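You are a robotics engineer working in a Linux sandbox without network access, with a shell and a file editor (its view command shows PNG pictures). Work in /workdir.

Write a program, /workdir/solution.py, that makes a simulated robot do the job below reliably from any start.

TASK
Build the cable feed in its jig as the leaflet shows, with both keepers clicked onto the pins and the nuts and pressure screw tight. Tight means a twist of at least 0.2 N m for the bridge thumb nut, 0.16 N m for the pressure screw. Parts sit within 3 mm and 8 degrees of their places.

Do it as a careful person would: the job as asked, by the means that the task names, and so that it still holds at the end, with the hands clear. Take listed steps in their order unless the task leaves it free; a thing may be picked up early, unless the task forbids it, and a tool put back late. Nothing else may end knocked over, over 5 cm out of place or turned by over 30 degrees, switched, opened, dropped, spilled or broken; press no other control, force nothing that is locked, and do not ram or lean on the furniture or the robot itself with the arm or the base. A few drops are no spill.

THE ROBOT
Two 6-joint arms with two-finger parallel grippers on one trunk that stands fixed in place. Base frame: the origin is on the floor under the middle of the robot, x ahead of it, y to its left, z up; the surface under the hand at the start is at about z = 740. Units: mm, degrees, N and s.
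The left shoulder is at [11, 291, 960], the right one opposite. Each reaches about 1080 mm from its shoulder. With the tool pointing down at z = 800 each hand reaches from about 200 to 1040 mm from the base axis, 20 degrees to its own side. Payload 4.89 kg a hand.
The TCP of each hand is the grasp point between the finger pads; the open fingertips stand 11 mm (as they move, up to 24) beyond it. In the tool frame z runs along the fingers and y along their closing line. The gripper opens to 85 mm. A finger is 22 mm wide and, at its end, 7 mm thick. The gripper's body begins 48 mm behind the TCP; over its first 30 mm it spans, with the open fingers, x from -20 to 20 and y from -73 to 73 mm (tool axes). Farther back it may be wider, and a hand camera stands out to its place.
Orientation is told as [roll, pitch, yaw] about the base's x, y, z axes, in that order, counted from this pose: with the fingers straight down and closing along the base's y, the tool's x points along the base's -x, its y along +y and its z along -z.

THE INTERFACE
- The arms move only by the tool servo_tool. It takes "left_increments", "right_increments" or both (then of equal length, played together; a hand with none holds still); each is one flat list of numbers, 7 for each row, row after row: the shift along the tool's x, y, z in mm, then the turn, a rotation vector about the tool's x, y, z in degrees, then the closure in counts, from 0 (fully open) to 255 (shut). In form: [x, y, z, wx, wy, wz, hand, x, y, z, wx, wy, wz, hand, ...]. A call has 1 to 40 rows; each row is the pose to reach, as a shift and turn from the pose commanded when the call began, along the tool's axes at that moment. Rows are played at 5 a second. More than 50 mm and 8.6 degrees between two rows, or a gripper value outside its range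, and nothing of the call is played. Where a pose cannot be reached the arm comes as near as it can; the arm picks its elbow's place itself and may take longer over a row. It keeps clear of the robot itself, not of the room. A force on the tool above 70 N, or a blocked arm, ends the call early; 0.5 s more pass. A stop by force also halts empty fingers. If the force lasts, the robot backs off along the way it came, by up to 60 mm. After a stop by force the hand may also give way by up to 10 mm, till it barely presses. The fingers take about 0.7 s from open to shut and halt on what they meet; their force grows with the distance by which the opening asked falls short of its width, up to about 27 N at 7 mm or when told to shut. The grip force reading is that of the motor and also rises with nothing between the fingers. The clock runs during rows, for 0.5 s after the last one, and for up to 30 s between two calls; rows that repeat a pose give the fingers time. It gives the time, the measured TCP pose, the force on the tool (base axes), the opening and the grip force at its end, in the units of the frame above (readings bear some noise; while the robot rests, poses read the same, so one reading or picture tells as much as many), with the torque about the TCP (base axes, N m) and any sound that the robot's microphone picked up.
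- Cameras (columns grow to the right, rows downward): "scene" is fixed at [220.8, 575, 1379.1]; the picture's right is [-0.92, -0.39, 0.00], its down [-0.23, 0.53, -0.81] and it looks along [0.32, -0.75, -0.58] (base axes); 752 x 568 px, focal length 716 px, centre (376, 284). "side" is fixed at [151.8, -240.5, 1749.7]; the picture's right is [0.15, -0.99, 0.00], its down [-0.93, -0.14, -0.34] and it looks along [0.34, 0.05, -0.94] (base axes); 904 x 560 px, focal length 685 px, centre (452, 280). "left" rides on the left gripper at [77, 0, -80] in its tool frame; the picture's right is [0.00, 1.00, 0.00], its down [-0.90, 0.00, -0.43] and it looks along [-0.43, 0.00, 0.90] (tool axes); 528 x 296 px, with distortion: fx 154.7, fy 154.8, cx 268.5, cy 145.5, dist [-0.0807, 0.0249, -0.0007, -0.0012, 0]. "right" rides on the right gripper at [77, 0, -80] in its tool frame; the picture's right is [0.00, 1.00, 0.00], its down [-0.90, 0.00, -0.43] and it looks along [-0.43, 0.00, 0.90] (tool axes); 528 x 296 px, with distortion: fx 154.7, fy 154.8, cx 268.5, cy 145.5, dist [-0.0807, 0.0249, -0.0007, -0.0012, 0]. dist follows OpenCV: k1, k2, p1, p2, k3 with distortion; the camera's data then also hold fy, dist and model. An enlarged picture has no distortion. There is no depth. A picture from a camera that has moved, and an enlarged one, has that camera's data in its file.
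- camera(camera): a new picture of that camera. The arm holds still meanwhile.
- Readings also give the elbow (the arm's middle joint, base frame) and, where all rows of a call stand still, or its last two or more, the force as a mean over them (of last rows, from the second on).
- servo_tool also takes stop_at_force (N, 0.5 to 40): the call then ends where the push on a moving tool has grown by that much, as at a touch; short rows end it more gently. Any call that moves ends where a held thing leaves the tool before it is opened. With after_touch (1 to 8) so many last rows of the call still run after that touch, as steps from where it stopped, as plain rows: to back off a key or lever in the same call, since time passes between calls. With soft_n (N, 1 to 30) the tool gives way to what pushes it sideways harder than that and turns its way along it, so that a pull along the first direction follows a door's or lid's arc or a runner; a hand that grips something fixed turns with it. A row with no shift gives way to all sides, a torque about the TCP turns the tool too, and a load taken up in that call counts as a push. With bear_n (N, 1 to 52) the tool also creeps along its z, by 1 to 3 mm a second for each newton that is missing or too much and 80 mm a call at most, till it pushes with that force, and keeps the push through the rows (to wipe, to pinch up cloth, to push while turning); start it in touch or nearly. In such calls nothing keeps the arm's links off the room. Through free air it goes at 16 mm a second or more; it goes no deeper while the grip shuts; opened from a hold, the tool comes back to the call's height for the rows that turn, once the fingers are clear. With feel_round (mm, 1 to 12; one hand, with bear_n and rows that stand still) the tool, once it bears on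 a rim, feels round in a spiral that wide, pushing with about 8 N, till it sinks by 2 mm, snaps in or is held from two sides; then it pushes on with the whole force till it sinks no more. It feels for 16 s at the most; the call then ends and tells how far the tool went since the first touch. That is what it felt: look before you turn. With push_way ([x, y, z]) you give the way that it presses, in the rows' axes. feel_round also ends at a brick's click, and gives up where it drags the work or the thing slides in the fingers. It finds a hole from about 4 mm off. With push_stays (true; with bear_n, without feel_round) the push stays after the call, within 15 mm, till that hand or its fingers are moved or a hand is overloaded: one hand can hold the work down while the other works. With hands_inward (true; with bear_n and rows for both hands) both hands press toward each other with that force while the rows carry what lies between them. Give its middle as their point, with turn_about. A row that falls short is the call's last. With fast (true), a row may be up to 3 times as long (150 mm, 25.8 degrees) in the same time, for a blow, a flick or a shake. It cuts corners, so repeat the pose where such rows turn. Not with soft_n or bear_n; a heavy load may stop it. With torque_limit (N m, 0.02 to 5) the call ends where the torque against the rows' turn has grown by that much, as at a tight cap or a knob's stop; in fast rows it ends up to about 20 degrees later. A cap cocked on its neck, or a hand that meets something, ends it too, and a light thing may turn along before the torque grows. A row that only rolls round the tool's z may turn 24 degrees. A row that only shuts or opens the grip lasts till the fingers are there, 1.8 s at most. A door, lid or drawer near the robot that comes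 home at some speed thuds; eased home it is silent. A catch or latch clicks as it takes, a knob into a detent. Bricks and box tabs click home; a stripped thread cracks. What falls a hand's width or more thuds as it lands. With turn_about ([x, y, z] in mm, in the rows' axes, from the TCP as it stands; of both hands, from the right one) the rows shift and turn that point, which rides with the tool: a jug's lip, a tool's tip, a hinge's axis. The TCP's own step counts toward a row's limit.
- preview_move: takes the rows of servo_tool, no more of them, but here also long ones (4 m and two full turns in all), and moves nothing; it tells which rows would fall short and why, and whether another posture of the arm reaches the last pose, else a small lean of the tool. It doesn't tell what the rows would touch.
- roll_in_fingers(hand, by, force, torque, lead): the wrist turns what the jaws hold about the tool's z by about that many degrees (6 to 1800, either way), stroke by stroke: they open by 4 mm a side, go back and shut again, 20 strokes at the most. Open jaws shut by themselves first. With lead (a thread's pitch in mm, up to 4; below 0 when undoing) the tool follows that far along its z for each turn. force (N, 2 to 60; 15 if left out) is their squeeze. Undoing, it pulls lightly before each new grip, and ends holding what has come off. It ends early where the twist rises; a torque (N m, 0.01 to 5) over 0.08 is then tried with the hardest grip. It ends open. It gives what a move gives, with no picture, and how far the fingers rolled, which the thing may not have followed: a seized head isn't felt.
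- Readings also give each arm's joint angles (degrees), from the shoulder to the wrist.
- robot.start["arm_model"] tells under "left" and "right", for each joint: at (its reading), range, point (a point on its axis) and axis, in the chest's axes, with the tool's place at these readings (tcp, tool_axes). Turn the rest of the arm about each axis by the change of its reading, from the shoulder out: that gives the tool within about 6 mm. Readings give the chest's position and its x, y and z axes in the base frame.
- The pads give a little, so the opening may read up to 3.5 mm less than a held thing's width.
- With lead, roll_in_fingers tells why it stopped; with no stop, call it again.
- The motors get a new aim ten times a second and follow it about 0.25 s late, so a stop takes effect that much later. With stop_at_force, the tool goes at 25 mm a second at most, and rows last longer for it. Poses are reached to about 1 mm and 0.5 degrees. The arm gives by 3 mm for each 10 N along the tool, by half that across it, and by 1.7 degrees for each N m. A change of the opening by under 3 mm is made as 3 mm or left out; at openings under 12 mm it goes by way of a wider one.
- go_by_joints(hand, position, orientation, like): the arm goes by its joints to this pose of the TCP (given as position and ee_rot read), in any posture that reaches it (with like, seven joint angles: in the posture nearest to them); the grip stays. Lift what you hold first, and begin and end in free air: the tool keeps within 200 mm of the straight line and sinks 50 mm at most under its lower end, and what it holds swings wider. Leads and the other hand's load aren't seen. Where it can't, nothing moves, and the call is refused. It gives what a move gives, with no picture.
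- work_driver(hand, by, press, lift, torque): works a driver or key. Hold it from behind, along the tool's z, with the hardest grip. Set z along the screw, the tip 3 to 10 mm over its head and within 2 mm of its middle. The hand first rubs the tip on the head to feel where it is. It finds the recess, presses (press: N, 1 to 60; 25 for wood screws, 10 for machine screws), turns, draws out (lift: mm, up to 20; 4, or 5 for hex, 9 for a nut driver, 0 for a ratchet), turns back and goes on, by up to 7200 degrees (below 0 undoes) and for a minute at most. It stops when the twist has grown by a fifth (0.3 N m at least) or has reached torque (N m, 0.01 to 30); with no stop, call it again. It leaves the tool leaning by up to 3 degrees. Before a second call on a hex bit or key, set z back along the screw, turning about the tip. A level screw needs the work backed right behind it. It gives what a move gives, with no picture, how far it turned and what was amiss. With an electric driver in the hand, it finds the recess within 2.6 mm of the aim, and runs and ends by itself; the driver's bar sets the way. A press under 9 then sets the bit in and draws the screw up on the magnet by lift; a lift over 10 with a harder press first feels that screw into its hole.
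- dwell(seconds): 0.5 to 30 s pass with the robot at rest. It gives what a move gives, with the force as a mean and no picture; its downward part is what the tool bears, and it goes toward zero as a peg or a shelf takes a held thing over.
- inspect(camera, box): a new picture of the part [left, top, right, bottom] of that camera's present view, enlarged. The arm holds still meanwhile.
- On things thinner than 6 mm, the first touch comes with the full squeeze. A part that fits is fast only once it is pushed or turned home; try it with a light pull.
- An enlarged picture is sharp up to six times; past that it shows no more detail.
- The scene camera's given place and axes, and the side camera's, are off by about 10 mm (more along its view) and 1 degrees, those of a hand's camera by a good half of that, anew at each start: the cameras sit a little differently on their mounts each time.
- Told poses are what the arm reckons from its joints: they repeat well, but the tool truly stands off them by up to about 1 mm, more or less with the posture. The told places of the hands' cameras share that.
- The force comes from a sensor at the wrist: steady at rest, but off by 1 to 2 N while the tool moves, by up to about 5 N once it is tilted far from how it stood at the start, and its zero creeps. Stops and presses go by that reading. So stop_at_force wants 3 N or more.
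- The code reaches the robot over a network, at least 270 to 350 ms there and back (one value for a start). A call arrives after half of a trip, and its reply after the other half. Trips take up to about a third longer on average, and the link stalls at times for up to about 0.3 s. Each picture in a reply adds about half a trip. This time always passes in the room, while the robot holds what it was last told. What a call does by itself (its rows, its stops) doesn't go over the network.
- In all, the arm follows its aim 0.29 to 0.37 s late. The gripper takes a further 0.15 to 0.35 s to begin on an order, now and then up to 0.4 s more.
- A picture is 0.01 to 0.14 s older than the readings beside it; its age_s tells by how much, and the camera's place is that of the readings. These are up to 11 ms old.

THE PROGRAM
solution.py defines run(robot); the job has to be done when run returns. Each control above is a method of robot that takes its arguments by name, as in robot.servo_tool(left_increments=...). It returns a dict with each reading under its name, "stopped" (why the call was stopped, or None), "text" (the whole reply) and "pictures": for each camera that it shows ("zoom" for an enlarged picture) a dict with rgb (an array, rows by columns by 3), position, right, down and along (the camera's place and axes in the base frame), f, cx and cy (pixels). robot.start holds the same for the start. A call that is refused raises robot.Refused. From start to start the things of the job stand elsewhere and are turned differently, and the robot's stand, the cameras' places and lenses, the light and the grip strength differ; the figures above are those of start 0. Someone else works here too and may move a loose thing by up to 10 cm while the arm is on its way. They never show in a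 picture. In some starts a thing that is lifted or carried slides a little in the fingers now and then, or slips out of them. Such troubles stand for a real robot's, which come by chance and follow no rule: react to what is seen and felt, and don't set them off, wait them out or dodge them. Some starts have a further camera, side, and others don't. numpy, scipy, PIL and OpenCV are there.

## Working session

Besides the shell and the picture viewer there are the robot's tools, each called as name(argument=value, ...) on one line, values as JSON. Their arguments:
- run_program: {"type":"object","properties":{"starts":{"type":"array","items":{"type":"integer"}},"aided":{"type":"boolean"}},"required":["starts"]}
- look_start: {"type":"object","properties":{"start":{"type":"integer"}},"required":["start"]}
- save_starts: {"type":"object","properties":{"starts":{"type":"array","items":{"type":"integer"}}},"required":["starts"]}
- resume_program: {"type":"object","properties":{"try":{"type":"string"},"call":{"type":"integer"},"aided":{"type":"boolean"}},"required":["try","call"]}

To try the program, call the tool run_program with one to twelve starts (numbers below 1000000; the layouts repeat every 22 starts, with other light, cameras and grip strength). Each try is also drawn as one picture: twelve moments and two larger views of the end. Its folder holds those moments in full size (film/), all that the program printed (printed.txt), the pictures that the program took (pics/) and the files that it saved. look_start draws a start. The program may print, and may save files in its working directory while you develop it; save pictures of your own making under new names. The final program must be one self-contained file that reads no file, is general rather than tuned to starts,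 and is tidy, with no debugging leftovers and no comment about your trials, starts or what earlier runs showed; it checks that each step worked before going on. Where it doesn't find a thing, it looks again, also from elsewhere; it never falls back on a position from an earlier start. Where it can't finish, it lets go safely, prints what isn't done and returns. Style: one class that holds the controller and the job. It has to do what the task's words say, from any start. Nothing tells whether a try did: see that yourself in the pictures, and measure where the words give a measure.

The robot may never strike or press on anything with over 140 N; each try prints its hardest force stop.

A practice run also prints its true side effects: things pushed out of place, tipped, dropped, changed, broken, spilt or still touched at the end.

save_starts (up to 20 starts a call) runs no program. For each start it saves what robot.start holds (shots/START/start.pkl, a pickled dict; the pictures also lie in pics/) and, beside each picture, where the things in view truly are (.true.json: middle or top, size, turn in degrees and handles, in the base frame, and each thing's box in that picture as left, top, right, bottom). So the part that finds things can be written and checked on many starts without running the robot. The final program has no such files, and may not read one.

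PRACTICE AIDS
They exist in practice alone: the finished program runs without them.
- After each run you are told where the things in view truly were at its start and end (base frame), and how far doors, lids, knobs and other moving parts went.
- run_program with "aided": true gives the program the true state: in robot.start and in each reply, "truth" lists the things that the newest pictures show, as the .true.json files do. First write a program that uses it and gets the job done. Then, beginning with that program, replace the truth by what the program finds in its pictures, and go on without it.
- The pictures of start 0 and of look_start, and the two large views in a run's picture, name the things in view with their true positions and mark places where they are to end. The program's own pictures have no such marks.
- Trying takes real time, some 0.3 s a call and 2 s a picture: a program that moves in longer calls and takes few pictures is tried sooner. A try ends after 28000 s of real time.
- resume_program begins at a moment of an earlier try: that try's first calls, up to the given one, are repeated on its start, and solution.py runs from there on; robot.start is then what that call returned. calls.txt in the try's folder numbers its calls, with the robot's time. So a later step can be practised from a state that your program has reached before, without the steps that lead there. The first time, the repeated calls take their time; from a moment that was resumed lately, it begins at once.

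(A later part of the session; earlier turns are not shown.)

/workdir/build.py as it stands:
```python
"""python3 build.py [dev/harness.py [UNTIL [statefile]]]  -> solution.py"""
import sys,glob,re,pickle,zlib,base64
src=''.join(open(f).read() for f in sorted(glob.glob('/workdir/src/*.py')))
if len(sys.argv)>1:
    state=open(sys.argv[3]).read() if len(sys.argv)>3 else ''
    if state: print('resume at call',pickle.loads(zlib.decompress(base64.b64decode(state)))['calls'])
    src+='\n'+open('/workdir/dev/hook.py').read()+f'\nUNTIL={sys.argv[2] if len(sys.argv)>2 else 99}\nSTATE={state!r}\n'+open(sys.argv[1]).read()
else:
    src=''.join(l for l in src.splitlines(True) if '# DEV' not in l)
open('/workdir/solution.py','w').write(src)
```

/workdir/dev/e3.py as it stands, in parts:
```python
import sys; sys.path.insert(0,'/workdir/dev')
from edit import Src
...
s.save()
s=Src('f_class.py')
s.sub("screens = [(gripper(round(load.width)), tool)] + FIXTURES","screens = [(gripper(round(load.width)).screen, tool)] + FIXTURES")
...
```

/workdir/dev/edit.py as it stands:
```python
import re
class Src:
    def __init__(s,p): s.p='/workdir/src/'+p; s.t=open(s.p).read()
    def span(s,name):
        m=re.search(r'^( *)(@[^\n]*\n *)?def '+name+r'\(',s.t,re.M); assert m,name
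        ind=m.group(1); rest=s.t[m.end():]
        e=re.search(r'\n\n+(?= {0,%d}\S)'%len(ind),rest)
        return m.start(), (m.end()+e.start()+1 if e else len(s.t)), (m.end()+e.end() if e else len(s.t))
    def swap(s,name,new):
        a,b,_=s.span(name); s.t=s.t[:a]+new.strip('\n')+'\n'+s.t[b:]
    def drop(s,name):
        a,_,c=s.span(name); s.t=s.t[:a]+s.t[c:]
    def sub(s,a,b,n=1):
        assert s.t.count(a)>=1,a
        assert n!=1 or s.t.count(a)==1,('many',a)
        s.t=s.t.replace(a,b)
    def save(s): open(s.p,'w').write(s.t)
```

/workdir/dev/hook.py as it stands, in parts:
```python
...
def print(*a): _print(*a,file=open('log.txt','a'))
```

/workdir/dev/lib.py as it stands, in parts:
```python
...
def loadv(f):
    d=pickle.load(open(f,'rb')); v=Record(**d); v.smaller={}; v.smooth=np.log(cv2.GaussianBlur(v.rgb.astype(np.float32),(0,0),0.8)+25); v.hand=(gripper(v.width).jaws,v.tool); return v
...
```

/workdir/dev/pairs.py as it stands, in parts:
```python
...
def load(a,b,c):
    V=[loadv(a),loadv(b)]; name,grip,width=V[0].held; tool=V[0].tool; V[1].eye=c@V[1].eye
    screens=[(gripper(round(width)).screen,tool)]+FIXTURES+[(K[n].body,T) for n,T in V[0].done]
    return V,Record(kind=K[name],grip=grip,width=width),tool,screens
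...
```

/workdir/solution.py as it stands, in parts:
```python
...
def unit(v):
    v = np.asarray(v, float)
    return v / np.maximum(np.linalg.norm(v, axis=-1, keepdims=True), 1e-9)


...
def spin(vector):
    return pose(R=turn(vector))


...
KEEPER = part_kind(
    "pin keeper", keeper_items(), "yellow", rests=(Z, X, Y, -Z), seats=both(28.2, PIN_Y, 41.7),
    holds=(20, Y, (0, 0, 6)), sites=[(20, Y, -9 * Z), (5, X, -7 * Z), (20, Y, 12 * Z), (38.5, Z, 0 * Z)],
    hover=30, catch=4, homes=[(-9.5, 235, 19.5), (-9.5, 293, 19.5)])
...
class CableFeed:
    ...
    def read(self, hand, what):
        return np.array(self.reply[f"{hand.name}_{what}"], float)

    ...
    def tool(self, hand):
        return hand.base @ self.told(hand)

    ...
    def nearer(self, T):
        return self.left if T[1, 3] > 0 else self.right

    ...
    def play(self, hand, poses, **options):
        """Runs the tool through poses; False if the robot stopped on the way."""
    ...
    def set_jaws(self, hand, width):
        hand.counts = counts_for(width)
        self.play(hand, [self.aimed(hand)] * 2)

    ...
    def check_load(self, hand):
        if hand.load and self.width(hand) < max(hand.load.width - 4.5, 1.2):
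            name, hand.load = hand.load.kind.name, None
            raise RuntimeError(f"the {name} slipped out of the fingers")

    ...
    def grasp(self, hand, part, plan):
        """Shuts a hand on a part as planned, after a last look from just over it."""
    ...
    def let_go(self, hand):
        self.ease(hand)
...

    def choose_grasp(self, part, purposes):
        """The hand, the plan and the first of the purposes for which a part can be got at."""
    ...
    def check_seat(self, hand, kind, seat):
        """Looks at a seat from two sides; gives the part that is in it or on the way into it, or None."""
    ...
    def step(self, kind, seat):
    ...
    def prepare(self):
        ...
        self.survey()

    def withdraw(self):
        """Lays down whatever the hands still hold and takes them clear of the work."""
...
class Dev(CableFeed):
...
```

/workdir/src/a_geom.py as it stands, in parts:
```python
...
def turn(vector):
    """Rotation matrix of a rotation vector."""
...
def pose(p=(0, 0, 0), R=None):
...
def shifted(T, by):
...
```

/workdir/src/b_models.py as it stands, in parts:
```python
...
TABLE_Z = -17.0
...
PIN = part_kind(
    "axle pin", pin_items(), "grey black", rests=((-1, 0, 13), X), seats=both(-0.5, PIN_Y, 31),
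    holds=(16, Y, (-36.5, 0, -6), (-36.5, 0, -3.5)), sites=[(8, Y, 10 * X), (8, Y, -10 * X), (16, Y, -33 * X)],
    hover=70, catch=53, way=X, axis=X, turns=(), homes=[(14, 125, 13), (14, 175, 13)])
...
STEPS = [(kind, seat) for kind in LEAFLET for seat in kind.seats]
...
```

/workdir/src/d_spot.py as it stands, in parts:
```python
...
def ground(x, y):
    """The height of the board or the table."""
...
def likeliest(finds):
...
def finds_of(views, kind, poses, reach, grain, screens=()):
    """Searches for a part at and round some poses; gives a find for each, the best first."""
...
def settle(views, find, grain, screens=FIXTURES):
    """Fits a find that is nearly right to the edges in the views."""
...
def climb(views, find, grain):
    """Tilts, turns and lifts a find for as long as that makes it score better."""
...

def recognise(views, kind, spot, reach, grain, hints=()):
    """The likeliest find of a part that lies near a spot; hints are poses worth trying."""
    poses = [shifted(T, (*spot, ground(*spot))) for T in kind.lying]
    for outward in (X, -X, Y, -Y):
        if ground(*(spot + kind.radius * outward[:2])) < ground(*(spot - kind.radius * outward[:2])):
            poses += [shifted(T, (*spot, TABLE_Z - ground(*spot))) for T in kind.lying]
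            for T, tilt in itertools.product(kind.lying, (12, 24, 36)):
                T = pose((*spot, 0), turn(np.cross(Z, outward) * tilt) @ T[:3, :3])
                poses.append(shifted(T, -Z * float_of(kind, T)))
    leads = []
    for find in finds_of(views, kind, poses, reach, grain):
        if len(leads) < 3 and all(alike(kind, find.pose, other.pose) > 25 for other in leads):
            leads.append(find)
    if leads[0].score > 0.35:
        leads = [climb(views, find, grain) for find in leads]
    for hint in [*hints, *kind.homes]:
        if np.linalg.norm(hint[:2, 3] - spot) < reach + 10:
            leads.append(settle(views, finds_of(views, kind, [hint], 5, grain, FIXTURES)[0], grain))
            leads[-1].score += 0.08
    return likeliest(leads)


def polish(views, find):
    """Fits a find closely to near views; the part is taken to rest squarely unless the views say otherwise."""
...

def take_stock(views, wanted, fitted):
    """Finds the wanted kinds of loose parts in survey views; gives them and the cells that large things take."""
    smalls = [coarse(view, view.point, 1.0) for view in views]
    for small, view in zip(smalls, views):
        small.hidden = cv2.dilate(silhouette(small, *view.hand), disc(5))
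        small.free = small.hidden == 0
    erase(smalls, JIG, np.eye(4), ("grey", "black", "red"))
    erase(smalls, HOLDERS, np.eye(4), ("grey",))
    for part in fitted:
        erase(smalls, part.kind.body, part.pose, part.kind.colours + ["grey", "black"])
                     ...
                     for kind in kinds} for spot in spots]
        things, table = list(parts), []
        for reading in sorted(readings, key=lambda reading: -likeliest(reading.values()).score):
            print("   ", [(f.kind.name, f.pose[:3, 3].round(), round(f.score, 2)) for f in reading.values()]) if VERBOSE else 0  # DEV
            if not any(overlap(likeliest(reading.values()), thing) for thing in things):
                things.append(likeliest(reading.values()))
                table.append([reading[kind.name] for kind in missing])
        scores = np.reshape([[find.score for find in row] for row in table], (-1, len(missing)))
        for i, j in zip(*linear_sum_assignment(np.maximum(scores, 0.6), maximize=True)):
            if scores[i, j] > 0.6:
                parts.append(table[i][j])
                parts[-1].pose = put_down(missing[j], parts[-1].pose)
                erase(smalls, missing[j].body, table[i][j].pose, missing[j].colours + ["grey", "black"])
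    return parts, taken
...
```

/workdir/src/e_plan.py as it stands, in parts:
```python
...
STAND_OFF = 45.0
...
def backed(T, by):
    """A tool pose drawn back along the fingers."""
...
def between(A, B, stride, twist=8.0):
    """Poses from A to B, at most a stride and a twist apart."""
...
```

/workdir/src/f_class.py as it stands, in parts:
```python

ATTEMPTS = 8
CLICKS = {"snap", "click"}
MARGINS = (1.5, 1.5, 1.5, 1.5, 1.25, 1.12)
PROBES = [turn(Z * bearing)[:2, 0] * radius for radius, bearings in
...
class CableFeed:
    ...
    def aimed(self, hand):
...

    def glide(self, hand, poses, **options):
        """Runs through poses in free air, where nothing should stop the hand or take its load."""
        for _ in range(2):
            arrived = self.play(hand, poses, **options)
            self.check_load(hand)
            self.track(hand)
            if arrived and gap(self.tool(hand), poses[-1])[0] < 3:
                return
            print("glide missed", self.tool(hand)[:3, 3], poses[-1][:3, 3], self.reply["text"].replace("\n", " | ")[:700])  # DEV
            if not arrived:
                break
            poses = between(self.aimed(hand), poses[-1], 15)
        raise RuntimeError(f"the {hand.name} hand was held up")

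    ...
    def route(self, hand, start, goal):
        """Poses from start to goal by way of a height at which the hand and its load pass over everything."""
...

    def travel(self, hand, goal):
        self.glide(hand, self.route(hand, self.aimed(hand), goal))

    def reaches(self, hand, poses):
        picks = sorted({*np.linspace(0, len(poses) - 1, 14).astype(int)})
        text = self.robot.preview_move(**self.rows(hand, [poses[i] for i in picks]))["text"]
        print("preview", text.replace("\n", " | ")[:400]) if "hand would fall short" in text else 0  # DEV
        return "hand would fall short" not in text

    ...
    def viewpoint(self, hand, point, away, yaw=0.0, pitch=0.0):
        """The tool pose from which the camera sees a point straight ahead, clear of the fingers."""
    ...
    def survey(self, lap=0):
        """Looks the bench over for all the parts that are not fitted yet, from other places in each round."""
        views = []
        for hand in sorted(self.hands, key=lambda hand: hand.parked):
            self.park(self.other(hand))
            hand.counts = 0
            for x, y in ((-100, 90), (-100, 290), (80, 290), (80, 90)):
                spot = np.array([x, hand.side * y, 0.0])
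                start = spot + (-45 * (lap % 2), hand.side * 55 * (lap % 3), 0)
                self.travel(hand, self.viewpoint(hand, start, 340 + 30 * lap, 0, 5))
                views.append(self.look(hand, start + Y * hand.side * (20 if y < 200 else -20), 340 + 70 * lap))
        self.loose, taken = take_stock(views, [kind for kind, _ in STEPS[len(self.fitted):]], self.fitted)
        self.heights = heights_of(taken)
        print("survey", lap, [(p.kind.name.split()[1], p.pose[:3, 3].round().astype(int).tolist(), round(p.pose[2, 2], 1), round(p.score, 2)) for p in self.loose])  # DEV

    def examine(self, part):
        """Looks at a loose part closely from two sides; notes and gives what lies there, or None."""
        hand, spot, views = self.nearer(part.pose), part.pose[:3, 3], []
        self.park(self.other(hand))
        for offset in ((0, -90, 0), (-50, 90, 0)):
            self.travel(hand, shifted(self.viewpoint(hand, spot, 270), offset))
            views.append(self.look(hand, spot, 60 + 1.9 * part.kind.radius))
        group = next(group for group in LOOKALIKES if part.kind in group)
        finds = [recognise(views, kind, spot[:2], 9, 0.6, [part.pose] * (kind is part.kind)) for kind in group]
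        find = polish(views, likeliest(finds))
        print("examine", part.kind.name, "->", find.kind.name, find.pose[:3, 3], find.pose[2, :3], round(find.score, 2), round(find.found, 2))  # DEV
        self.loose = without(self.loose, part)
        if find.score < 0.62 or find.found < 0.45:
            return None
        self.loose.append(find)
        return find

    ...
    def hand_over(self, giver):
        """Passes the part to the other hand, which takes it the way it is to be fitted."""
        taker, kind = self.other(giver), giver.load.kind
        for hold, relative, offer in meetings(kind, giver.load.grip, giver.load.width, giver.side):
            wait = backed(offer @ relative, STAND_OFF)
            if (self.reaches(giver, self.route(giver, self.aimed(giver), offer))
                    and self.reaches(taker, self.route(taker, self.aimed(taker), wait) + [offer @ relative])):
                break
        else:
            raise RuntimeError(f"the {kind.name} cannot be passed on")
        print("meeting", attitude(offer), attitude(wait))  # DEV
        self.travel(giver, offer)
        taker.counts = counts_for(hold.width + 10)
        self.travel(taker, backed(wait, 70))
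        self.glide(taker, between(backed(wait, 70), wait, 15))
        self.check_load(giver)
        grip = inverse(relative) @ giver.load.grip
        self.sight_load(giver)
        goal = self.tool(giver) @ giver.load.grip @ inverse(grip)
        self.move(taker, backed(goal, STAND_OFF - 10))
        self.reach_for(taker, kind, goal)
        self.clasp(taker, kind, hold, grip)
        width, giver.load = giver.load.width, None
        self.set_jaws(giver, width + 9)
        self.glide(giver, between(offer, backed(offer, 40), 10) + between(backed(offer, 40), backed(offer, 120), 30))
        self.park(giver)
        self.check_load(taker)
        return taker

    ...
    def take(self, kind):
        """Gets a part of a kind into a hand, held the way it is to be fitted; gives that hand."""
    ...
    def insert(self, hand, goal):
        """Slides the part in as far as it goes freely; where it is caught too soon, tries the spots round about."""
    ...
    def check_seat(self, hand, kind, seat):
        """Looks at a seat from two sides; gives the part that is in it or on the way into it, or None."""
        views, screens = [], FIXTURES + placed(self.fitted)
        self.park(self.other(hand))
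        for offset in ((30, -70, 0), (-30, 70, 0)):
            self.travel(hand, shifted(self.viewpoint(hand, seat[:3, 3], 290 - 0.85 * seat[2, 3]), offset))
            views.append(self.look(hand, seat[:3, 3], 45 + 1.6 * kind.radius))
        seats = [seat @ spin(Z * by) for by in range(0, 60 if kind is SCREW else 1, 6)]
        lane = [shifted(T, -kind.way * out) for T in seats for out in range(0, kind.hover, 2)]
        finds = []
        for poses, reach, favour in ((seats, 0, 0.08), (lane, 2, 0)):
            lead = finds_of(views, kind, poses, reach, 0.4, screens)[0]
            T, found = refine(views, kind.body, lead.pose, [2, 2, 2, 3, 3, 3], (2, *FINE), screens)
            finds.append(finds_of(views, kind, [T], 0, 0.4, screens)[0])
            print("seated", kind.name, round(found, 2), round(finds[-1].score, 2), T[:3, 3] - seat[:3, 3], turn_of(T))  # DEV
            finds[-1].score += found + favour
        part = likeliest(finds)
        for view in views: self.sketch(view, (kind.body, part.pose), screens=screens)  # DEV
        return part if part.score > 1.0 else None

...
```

View /workdir/pics/m.png

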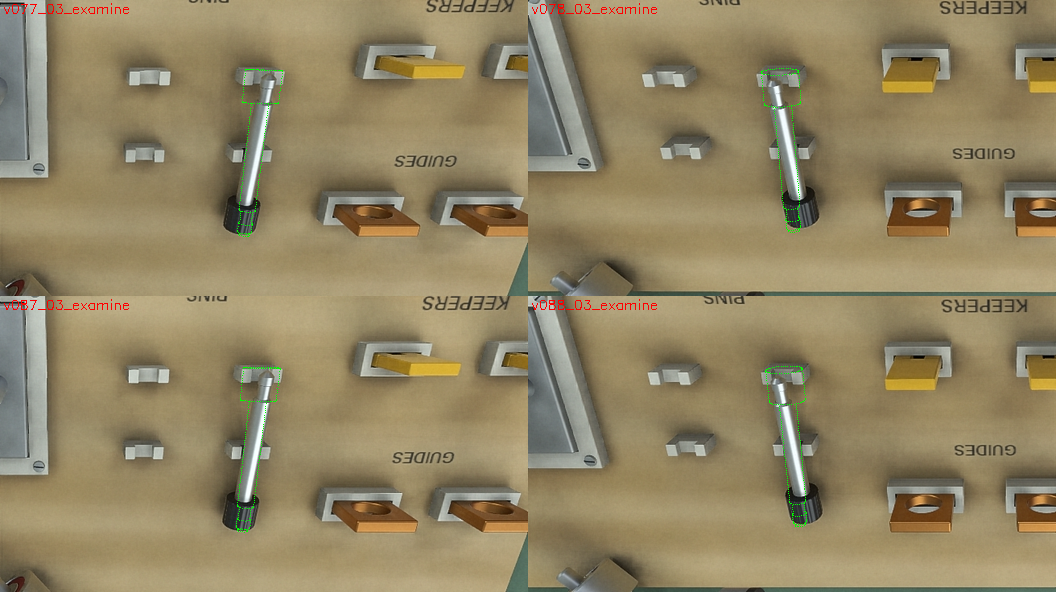

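```bash
cd /workdir && cat > dev/t_pin32.py <<'E'
from lib import *
F=sorted(glob.glob('runs/020_start32/v*_03_examine.pkl')); ims=[]
for a,b in list(zip(F[::2],F[1::2]))[2:]:
    V=[loadv(a),loadv(b)]; spot=V[0].point; print(spot)
    T=pose((31.36,175.42,13.17),turn(Z*180)@turn(Y*-8))
    f=settle(V,Record(kind=PIN,pose=T),0.6); print('true',f.score,f.pose[:3,3],f.pose[:3,0], 'noscreen',finds_of(V,PIN,[f.pose],0,0.6)[0].score)
    for lifts in ((0,),(0,4,8)):
        poses=[shifted(T,(*spot[:2],z)) for T in PIN.lying for z in lifts]
        L=finds_of(V,PIN,poses,9,0.6)[:4]; print('  ',lifts,[(round(l.score,2),l.pose[:3,3].round().tolist(),l.pose[:3,0].round(2).tolist()) for l in L])
        g=climb(V,L[0],0.6); print('     climb',g.score,g.pose[:3,3],g.pose[:3,0])
print(len(PIN.lying))
E
python3 dev/t_pin32.py
```

```text
[ 31.3  177.38   5.91]
true 0.7032009785485818 [ 31.38 175.44  12.57] [-0.99 -0.    0.14] noscreen 0.698429980429531
   (0,) [(np.float64(0.42), [36.0, 177.0, 6.0], [1.0, 0.0, -0.08]), (np.float64(0.41), [31.0, 171.0, 6.0], [-0.99, -0.15, -0.08]), (np.float64(0.37), [30.0, 179.0, 6.0], [-0.99, 0.15, -0.08]), (np.float64(0.34), [30.0, 176.0, 6.0], [-1.0, 0.0, -0.08])]
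     climb 0.5068385519420807 [ 33.1  175.58  13.91] [ 1.   -0.   -0.08]
   (0, 4, 8) [(np.float64(0.49), [33.0, 176.0, 14.0], [1.0, 0.0, -0.08]), (np.float64(0.47), [28.0, 174.0, 14.0], [-1.0, 0.0, -0.08]), (np.float64(0.46), [28.0, 175.0, 14.0], [-0.99, -0.15, -0.08]), (np.float64(0.44), [29.0, 176.0, 10.0], [-1.0, 0.0, -0.08])]
     climb 0.4945574885247601 [ 33.1  175.58  13.91] [ 1.    0.   -0.08]
[ 30.2  176.8    8.91]
true 0.669177331869729 [ 31.01 175.25  13.1 ] [-0.99 -0.    0.15] noscreen 0.6680208260739794
   (0,) [(np.float64(0.41), [36.0, 178.0, 6.0], [1.0, 0.0, -0.08]), (np.float64(0.4), [31.0, 179.0, 6.0], [-0.99, 0.15, -0.08]), (np.float64(0.39), [31.0, 170.0, 6.0], [-0.99, -0.15, -0.08]), (np.float64(0.37), [29.0, 176.0, 6.0], [-1.0, 0.0, -0.08])]
     climb 0.49021974441417465 [ 32.9  175.    13.91] [ 1.    0.   -0.08]
   (0, 4, 8) [(np.float64(0.48), [33.0, 175.0, 14.0], [1.0, 0.0, -0.08]), (np.float64(0.44), [28.0, 174.0, 14.0], [-1.0, 0.0, -0.08]), (np.float64(0.43), [29.0, 173.0, 10.0], [-0.99, -0.15, -0.08]), (np.float64(0.42), [28.0, 175.0, 10.0], [-1.0, 0.0, -0.08])]
     climb 0.5652965605042807 [ 29.92 174.93  13.88] [ 1.   -0.06  0.05]
[ 30.49 175.98   5.91]
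true 0.6747457028715818 [ 31.44 175.3   12.92] [-0.99 -0.    0.15] noscreen 0.672387093286613
   (0,) [(np.float64(0.41), [36.0, 178.0, 6.0], [1.0, 0.0, -0.08]), (np.float64(0.39), [31.0, 179.0, 6.0], [-0.99, 0.15, -0.08]), (np.float64(0.39), [31.0, 171.0, 6.0], [-0.99, -0.15, -0.08]), (np.float64(0.37), [31.0, 176.0, 6.0], [-1.0, 0.0, -0.08])]
     climb 0.4581945655638414 [ 35.78 176.75   8.06] [ 1.   -0.02 -0.06]
   (0, 4, 8) [(np.float64(0.49), [33.0, 175.0, 14.0], [1.0, 0.0, -0.08]), (np.float64(0.42), [30.0, 172.0, 10.0], [-0.99, -0.15, -0.08]), (np.float64(0.42), [28.0, 174.0, 14.0], [-0.99, -0.15, -0.08]), (np.float64(0.41), [36.0, 178.0, 6.0], [1.0, 0.0, -0.08])]
     climb 0.5262266156217974 [ 32.93 174.98  13.29] [ 1.   -0.01 -0.06]
[ 30.96 175.36  11.86]
true 0.6866477851165267 [ 31.44 175.43  12.83] [-0.99 -0.    0.14] noscreen 0.6816081577160122
   (0,) [(np.float64(0.42), [36.0, 178.0, 6.0], [1.0, 0.0, -0.08]), (np.float64(0.39), [32.0, 171.0, 6.0], [-0.99, -0.15, -0.08]), (np.float64(0.38), [30.0, 179.0, 6.0], [-0.99, 0.15, -0.08]), (np.float64(0.34), [29.0, 179.0, 6.0], [-1.0, 0.0, -0.08])]
     climb 0.4184442056563257 [ 36.36 178.06   5.91] [ 1.    0.   -0.08]
   (0, 4, 8) [(np.float64(0.47), [34.0, 175.0, 14.0], [1.0, 0.0, -0.08]), (np.float64(0.44), [27.0, 175.0, 14.0], [-1.0, 0.0, -0.08]), (np.float64(0.42), [36.0, 178.0, 6.0], [1.0, 0.0, -0.08]), (np.float64(0.42), [30.0, 173.0, 10.0], [-0.99, -0.15, -0.08])]
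     climb 0.5003644470413083 [ 33.34 175.4   12.75] [ 1.   -0.   -0.06]
43
```

```bash
cd /workdir && cat > /tmp/e4.py <<'E'
import sys; sys.path.insert(0,'/workdir/dev')
from edit import Src
s=Src('d_spot.py')
s.sub('''def recognise(views, kind, spot, reach, grain, hints=()):
    """The likeliest find of a part that lies near a spot; hints are poses worth trying."""
    poses = [shifted(T, (*spot, ground(*spot))) for T in kind.lying]
    for outward in (X, -X, Y, -Y):
        if ground(*(spot + kind.radius * outward[:2])) < ground(*(spot - kind.radius * outward[:2])):
            poses += [shifted(T, (*spot, TABLE_Z - ground(*spot))) for T in kind.lying]
            for T, tilt''','''def recognise(views, kind, spot, reach, grain, hints=(), propped=False):
    """The likeliest find of a part that lies near a spot, flat or maybe propped up; hints are poses worth trying."""
    poses = [shifted(T, (*spot, ground(*spot))) for T in kind.lying]
    for outward in (X, -X, Y, -Y):
        brink = ground(*(spot + kind.radius * outward[:2])) < ground(*(spot - kind.radius * outward[:2]))
        if brink:
            poses += [shifted(T, (*spot, TABLE_Z - ground(*spot))) for T in kind.lying]
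        if brink or propped:
            for T, tilt''')
s.sub('def take_stock(views, wanted, fitted):','def take_stock(views, wanted, fitted, least):')
s.sub('''"""Finds the wanted kinds of loose parts in survey views; gives them and the cells that large things take."""''',
'''"""The wanted loose parts that survey views show with at least some score, and the cells that large things take."""''')
s.sub('np.maximum(scores, 0.6)','np.maximum(scores, least)')
s.sub('if scores[i, j] > 0.6:','if scores[i, j] > least:')
s.save()
s=Src('f_class.py')
s.sub('''        self.loose, taken = take_stock(views, [kind for kind, _ in STEPS[len(self.fitted):]], self.fitted)
''','''        wanted = [kind for kind, _ in STEPS[len(self.fitted):]]
        self.loose, taken = take_stock(views, wanted, self.fitted, 0.6 - 0.06 * lap)
''')
s.sub('''                self.travel(hand, self.viewpoint(hand, start, 340 + 30 * lap, 0, 5))
''','''                self.travel(hand, self.viewpoint(hand, start, 340 + 30 * lap, 0, 5), LOOKING_SLACK)
''')
s.sub('''self.travel(hand, shifted(self.viewpoint(hand, spot, 270), offset))''','''self.travel(hand, shifted(self.viewpoint(hand, spot, 270), offset), LOOKING_SLACK)''')
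s.sub('''        finds = [recognise(views, kind, spot[:2], 9, 0.6, [part.pose] * (kind is part.kind)) for kind in group]
        find = polish(views, likeliest(finds))
''','''        finds = [recognise(views, kind, spot[:2], 9, 0.6, [part.pose] * (kind is part.kind)) for kind in group]
        if likeliest(finds).score < 0.75:
            finds += [recognise(views, kind, spot[:2], 9, 0.6, propped=True) for kind in group]
        find = polish(views, likeliest(finds))
''')
s.sub('''            self.travel(hand, shifted(self.viewpoint(hand, seat[:3, 3], 290 - 0.85 * seat[2, 3]), offset))
''','''            place = self.viewpoint(hand, seat[:3, 3], 290 - 0.85 * seat[2, 3])
            self.travel(hand, shifted(place, offset), LOOKING_SLACK)
''')
s.sub('''    def travel(self, hand, goal):
        self.glide(hand, self.route(hand, self.aimed(hand), goal))''','''    def travel(self, hand, goal, slack=3):
        self.glide(hand, self.route(hand, self.aimed(hand), goal), slack)''')
s.sub('def glide(self, hand, poses, **options):','def glide(self, hand, poses, slack=3, **options):')
s.sub('poses[-1])[0] < 3:','poses[-1])[0] < slack:')
s.sub('ATTEMPTS = 8\n','ATTEMPTS = 8\nLOOKING_SLACK = 60.0\n')
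s.sub('len(poses) - 1, 14)','len(poses) - 1, 30)')
s.sub('''            wait = backed(offer @ relative, STAND_OFF)
            if (self.reaches(giver, self.route(giver, self.aimed(giver), offer))
                    and self.reaches(taker, self.route(taker, self.aimed(taker), wait) + [offer @ relative])):
''','''            wait, afar = (backed(offer @ relative, STAND_OFF + more) for more in (0, 70))
            way = self.route(taker, self.aimed(taker), afar) + between(afar, wait, 15)
            if (self.reaches(giver, self.route(giver, self.aimed(giver), offer))
                    and self.reaches(taker, way + [offer @ relative])):
''')
s.sub('''        self.travel(taker, backed(wait, 70))
        self.glide(taker, between(backed(wait, 70), wait, 15))
''','''        self.glide(taker, way)
''')
s.save()
E
python3 /tmp/e4.py; cat > dev/t_pin32.py <<'E'
from lib import *
F=sorted(glob.glob('runs/020_start32/v*_03_examine.pkl')); ims=[]
for a,b in list(zip(F[::2],F[1::2]))[1:]:
    V=[loadv(a),loadv(b)]; spot=V[0].point
    t0=time.time(); g=recognise(V,PIN,spot[:2],9,0.6,propped=True); p=polish(V,g); print(' rec',g.score,g.pose[:3,3],g.pose[:3,0],p.found,p.pose[:3,3],time.time()-t0)
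E
python3 dev/t_pin32.py; grep -h "^examine" runs/0{17,19,20}*/log.txt | awk '{print $2,$3,$(NF-1),$NF}' | sort | python3 -c "
import sys,collections,numpy as np
d=collections.defaultdict(list)
for l in sys.stdin: a=l.split(); d[a[0]+a[1]].append(list(map(float,a[2:])))
for k,v in d.items(): print(k,len(v),np.percentile(v,[0,10,50],axis=0).T.round(2).tolist())"
```

```text
 rec 0.6889449916862191 [ 34.15 174.87  11.96] [-0.99 -0.    0.13] 0.7195927724804242 [ 33.94 174.85  12.54] 1.990152359008789
 rec 0.70087650814105 [ 31.38 175.44  12.56] [-0.99 -0.    0.14] 0.729929179904787 [ 31.23 175.4   13.21] 2.033630609512329
 rec 0.66567032168539 [ 31.   175.25  13.1 ] [-0.99 -0.    0.15] 0.7138923712333899 [ 30.96 175.24  13.22] 1.9860928058624268
 rec 0.6743123617929998 [ 31.44 175.3   12.92] [-0.99 -0.    0.15] 0.7199713569444957 [ 31.35 175.27  13.27] 2.2679502964019775
 rec 0.6861157349183471 [ 31.44 175.43  12.83] [-0.99 -0.    0.14] 0.7344847248806741 [ 31.36 175.42  13.17] 2.0918002128601074
axlepin 54 [[0.56, 0.77, 0.82], [0.44, 0.61, 0.66]]
cableguide 48 [[0.83, 0.89, 0.95], [0.69, 0.72, 0.76]]
feedbridge 22 [[0.96, 0.99, 1.04], [0.76, 0.79, 0.86]]
lowerroller 66 [[0.42, 0.55, 0.88], [0.15, 0.26, 0.68]]
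pinkeeper 44 [[1.05, 1.1, 1.13], [0.64, 0.71, 0.78]]
postbushing 48 [[0.87, 1.09, 1.27], [0.61, 0.66, 0.8]]
pressurescrew 22 [[0.9, 0.9, 0.93], [0.63, 0.66, 0.69]]
rollerhood 27 [[1.14, 1.2, 1.28], [0.65, 0.77, 0.87]]
rolleryoke 26 [[1.09, 1.12, 1.16], [0.72, 0.78, 0.82]]
springsleeve 47 [[0.87, 1.25, 1.3], [0.69, 0.77, 0.88]]
thumbnut 48 [[1.1, 1.27, 1.34], [0.6, 0.66, 0.79]]
toproller 28 [[0.74, 0.78, 0.84], [0.54, 0.57, 0.65]]
```

```bash
cd /workdir && grep "^examine" runs/0{17,19,20}*/log.txt | awk '$(NF-1)<0.75' | cut -c1-170; grep -B3 "is no longer where" runs/020*/log.txt | cut -c1-200
```

```text
runs/017_start41/log.txt:examine lower roller -> lower roller [ -60.21 -393.11    0.84] [-0.  0.  1.] 0.74 0.45
runs/017_start41/log.txt:examine lower roller -> lower roller [ -63.19 -395.01    2.76] [-0.25  0.    0.97] 0.55 0.27
runs/017_start41/log.txt:examine lower roller -> lower roller [ -63.72 -394.76    2.7 ] [-0.24  0.    0.97] 0.55 0.26
runs/017_start41/log.txt:examine lower roller -> top roller [ -64.29 -394.24    1.56] [0.81 0.   0.58] 0.56 0.25
runs/017_start41/log.txt:examine lower roller -> top roller [  18.86 -303.91   18.56] [0.81 0.   0.58] 0.42 0.15
runs/017_start41/log.txt:examine lower roller -> top roller [ -64.58 -395.49    3.23] [0.95 0.   0.31] 0.59 0.26
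runs/017_start41/log.txt:examine lower roller -> lower roller [ -63.36 -394.79    2.91] [-0.28  0.    0.96] 0.55 0.33
runs/017_start41/log.txt:examine lower roller -> top roller [  18.72 -305.15   27.58] [0.81 0.   0.58] 0.46 0.19
runs/017_start41/log.txt:examine lower roller -> top roller [ -63.82 -393.49    1.56] [0.81 0.   0.58] 0.54 0.25
runs/017_start41/log.txt:examine lower roller -> lower roller [ -60.5  -394.94    5.15] [-0.  0.  1.] 0.65 0.44
runs/017_start41/log.txt:examine lower roller -> lower roller [ -61.33 -394.6     5.46] [0. 0. 1.] 0.62 0.45
runs/017_start41/log.txt:examine lower roller -> top roller [  17.63 -307.81   19.41] [0.7  0.   0.72] 0.44 0.17
runs/017_start41/log.txt:examine lower roller -> lower roller [ -61.2  -394.96    5.52] [-0.  0.  1.] 0.63 0.45
runs/017_start41/log.txt:examine lower roller -> top roller [  11.94 -298.84   37.64] [0.81 0.   0.58] 0.5 0.19
runs/017_start41/log.txt:examine lower roller -> top roller [  18.76 -303.28   26.17] [0.81 0.   0.58] 0.45 0.18
runs/019_start49/log.txt:examine top roller -> top roller [-70.93   9.64  17.43] [ 0. -0.  1.] 0.74 0.62
runs/020_start32/log.txt:examine axle pin -> axle pin [ 31.38 177.75   5.91] [-0.08 -0.    1.  ] 0.6 0.59
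runs/020_start32/log.txt:examine axle pin -> axle pin [ 30.88 176.47   9.62] [0.04 0.01 1.  ] 0.61 0.62
runs/020_start32/log.txt:examine axle pin -> axle pin [ 18.94 175.51  13.  ] [0. 0. 1.] 0.56 0.44
runs/020_start23/log.txt-examine top roller -> top roller [73.89 19.12 17.43] [ 0. -0.  1.] 0.79 0.65
runs/020_start23/log.txt-plan left fit 0.5 34 [73.89 19.12 48.46  0.    0.    0.   28.05]
runs/020_start23/log.txt-last look 0.11 0.11 [-2.27 -4.07 -0.  ] [0.   0.   0.11]
runs/020_start23/log.txt:Trouble: the top roller is no longer where it was.
```

```bash
cd /workdir && for s in 23 32; do awk '/^=== step 12/,/^=== step 13/' runs/020_start$s/log.txt | cut -c1-170 | grep -v -E "fits|jig seen|watch|examine|last look|twin"; done
```

```text
=== step 12 post bushing call 441 clock 1017.4 real 1148
plan right fit 0.8 36 [ 79.99 -85.8   40.43   0.     0.     0.   -45.97]
  call 450 right {'stop_at_force': 7} at [ 80.51 -85.81  40.28] off aim [ 0.34  0.36 -0.16] F [0.1 0.6 0.2] w 35.3 | 
clasp post bushing 22 22.0
in hand 0.82 [ 0.38 -0.17 -0.6 ] [-0.04 -0.53  0.  ]
  call 460 right {'stop_at_force': 7} at [  1.05  57.1  175.82] off aim [0.43 0.21 0.1 ] F [-0.5  0.3 -0.3] w 22.0 | 
  call 461 right {'stop_at_force': 7} at [  0.37  56.84 119.32] off aim [-0.25 -0.04 16.1 ] F [-0.4  0.3 -1.5] w 22.0 | stopped in row 32 (right hand): the force on the t
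insert [0. 0. 0.] [-0.25 -0.04 13.6 ] [ 0.04  0.07 -0.09]
seated post bushing 0.32 0.24 [0.41 0.55 0.63] [-0.24  0.03  0.  ]
seated post bushing 0.81 0.94 [ 0.13 -0.01 12.88] [-0.54 -0.3   0.  ]
Trouble: the post bushing is not in its place.
seated post bushing 0.35 0.23 [0.37 0.49 0.8 ] [-0.37 -0.    0.  ]
seated post bushing 0.73 0.88 [ 0.05 -0.13 13.08] [-0.58 -0.56  0.  ]
plan right fit 3.5 60 [  0.     0.    89.45   0.     0.     0.   -90.  ]
  call 479 right {'stop_at_force': 7} at [ 0.16  0.11 89.48] off aim [0.12 0.15 0.1 ] F [0.  0.6 0.1] w 60.1 | 
clasp roller yoke 46 46.1
seated post bushing 0.84 0.89 [ 0.03 -0.23 -0.04] [-0.44  0.07 -0.  ]
seated post bushing 0.84 0.89 [ 0.03 -0.23 -0.04] [-0.44  0.07 -0.  ]
=== step 13 post bushing call 488 clock 1125.1 real 1229
=== step 12 post bushing call 596 clock 1460.6 real 1700
plan right fit 0.4 36 [102.69 -59.46  40.43   0.     0.     0.   -22.06]
  call 606 right {'stop_at_force': 7} at [102.23 -59.9   40.57] off aim [ 0.29 -0.94  0.14] F [-0.7 -0.3  0.4] w 36.0 | 
clasp post bushing 22 21.2
in hand 0.78 [ 0.51 -0.19  0.4 ] [-0.05 -0.67  0.  ]
  call 616 right {'stop_at_force': 7} at [  0.57  57.28 175.81] off aim [-0.25 -0.07 -0.75] F [-0.5 -0.6  0.1] w 21.2 | 
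  call 617 right {'stop_at_force': 7} at [  0.68  57.41 120.91] off aim [-0.15  0.06 16.85] F [-1.2  0.4  1.1] w 21.2 | stopped in row 32 (right hand): the force on the t
insert [0. 0. 0.] [-0.15  0.06 14.35] [ 0.11 -0.2  -0.02]
seated post bushing 0.26 0.19 [0.44 0.69 0.15] [-0.37  0.07  0.  ]
seated post bushing 0.64 0.84 [ 0.25 -0.01 13.15] [-0.38  0.15  0.  ]
Trouble: the post bushing is not in its place.
seated post bushing 0.23 0.16 [ 0.34  0.28 -0.27] [-0.21 -0.07  0.  ]
seated post bushing 0.81 0.92 [ 0.5   0.25 13.73] [ 0.07 -0.78  0.  ]
plan right fit 3.5 60 [  0.     0.    89.45   0.     0.     0.   -90.  ]
  call 635 right {'stop_at_force': 7} at [-0.87  0.43 88.88] off aim [-0.36 -0.18 -0.59] F [-1.1 -0.1  0.9] w 59.2 | 
clasp roller yoke 46 46.1
seated post bushing 0.7 0.85 [ 0.07 -0.32 -0.58] [ 0.73 -0.24 -0.  ]
seated post bushing 0.7 0.85 [ 0.07 -0.32 -0.58] [ 0.73 -0.24 -0.  ]
=== step 13 post bushing call 644 clock 1571.9 real 1791
```

```bash
cd /workdir && cat > dev/h_stress.py <<'E'
_print=print
def print(*a): _print(*a,file=open('log.txt','a'))
class Stress(Dev):
    drops=0
    def pick_up(self,part,purposes):
        hand,purpose=Dev.pick_up(self,part,purposes)
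        if self.drops>0:
            self.drops-=1
            T=self.aimed(hand); up=self.rng.choice([0,40,80,120,140]); toward=-unit(T[:3,3]*(1,1,0))*self.rng.uniform(0,30)*(up>100)
            self.glide(hand,between(T,shifted(T,up*Z+toward),25))
            print('DROP',part.kind.name,up,self.tool(hand)[:3,3])
            self.set_jaws(hand,hand.load.width+8); hand.counts=255
            self.play(hand,between(self.aimed(hand),shifted(self.aimed(hand),40*Z),20)); self.set_jaws(hand,0)
            self.check_load(hand)
        return hand,purpose
    def pop(self):
        k=[p for p in self.fitted if p.kind is KEEPER][self.rng.integers(2)]
        hand,plan,_=self.choose_grasp(k,('fit',)); self.grasp(hand,k,plan)
        for i in range(14):
            self.play(hand,[shifted(self.aimed(hand),0.7*Z)]*2)
            print('  pull',self.tool(hand)[2,3],self.read(hand,'wrist_force'),self.heard)
            if 'pop' in self.heard: break
        self.let_go(hand); self.heard.discard('pop')
    def twist(self):
        for p in [p for p in self.fitted if p.kind.twist]:
            hand=self.nearer(p.pose); part=self.check_seat(hand,p.kind,p.pose)
            hand,plan,_=self.choose_grasp(part,('fit',)); self.grasp(hand,part,plan)
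            self.reply=self.robot.dwell(seconds=0.5); t0=self.read(hand,'torque')[2]; out=[]
            for i in range(10):
                self.play(hand,[self.aimed(hand)@spin(Z*1.5)]*3); out.append(round(self.read(hand,'torque')[2]-t0,2))
            print('TWIST',p.kind.name,out,[ (t.get('name'),t.get('turn')) for t in self.reply.get('truth',[]) if 'nut' in t.get('name','')])
            self.let_go(hand)
def run(robot):
    j=Stress(robot); j.rng=np.random.default_rng(int(robot.start['pictures']['scene']['rgb'].sum()))
    t0=time.time()
    try:
        j.prepare()
        for kind,seat in STEPS:
            j.reply=j.robot.dwell(seconds=0.5); j.save(); n=len(j.fitted); j.tag=f'{n:02d}'
            print('=== step',n,kind.name,'call',j.robot.n,'clock',j.reply['clock'],'real',round(time.time()-t0))
            j.drops=int(j.rng.random()<0.45)
            if n==6: j.pop()
            if n==9: j.heard.add('pop')
            j.step(kind,seat)
        j.twist()
        print('=== end call',j.robot.n)
    except Exception:
        print(traceback.format_exc()); _print('FAILED at',len(j.fitted))
    j.withdraw()
E
python3 build.py dev/h_stress.py && python3 -c "import ast;ast.parse(open('solution.py').read())"; rm -f runs/01[1-6]*/v*.pkl; df -h /workdir | tail -1
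```

```text
/dev/vda        252G  5.9G   76G   8% /
```

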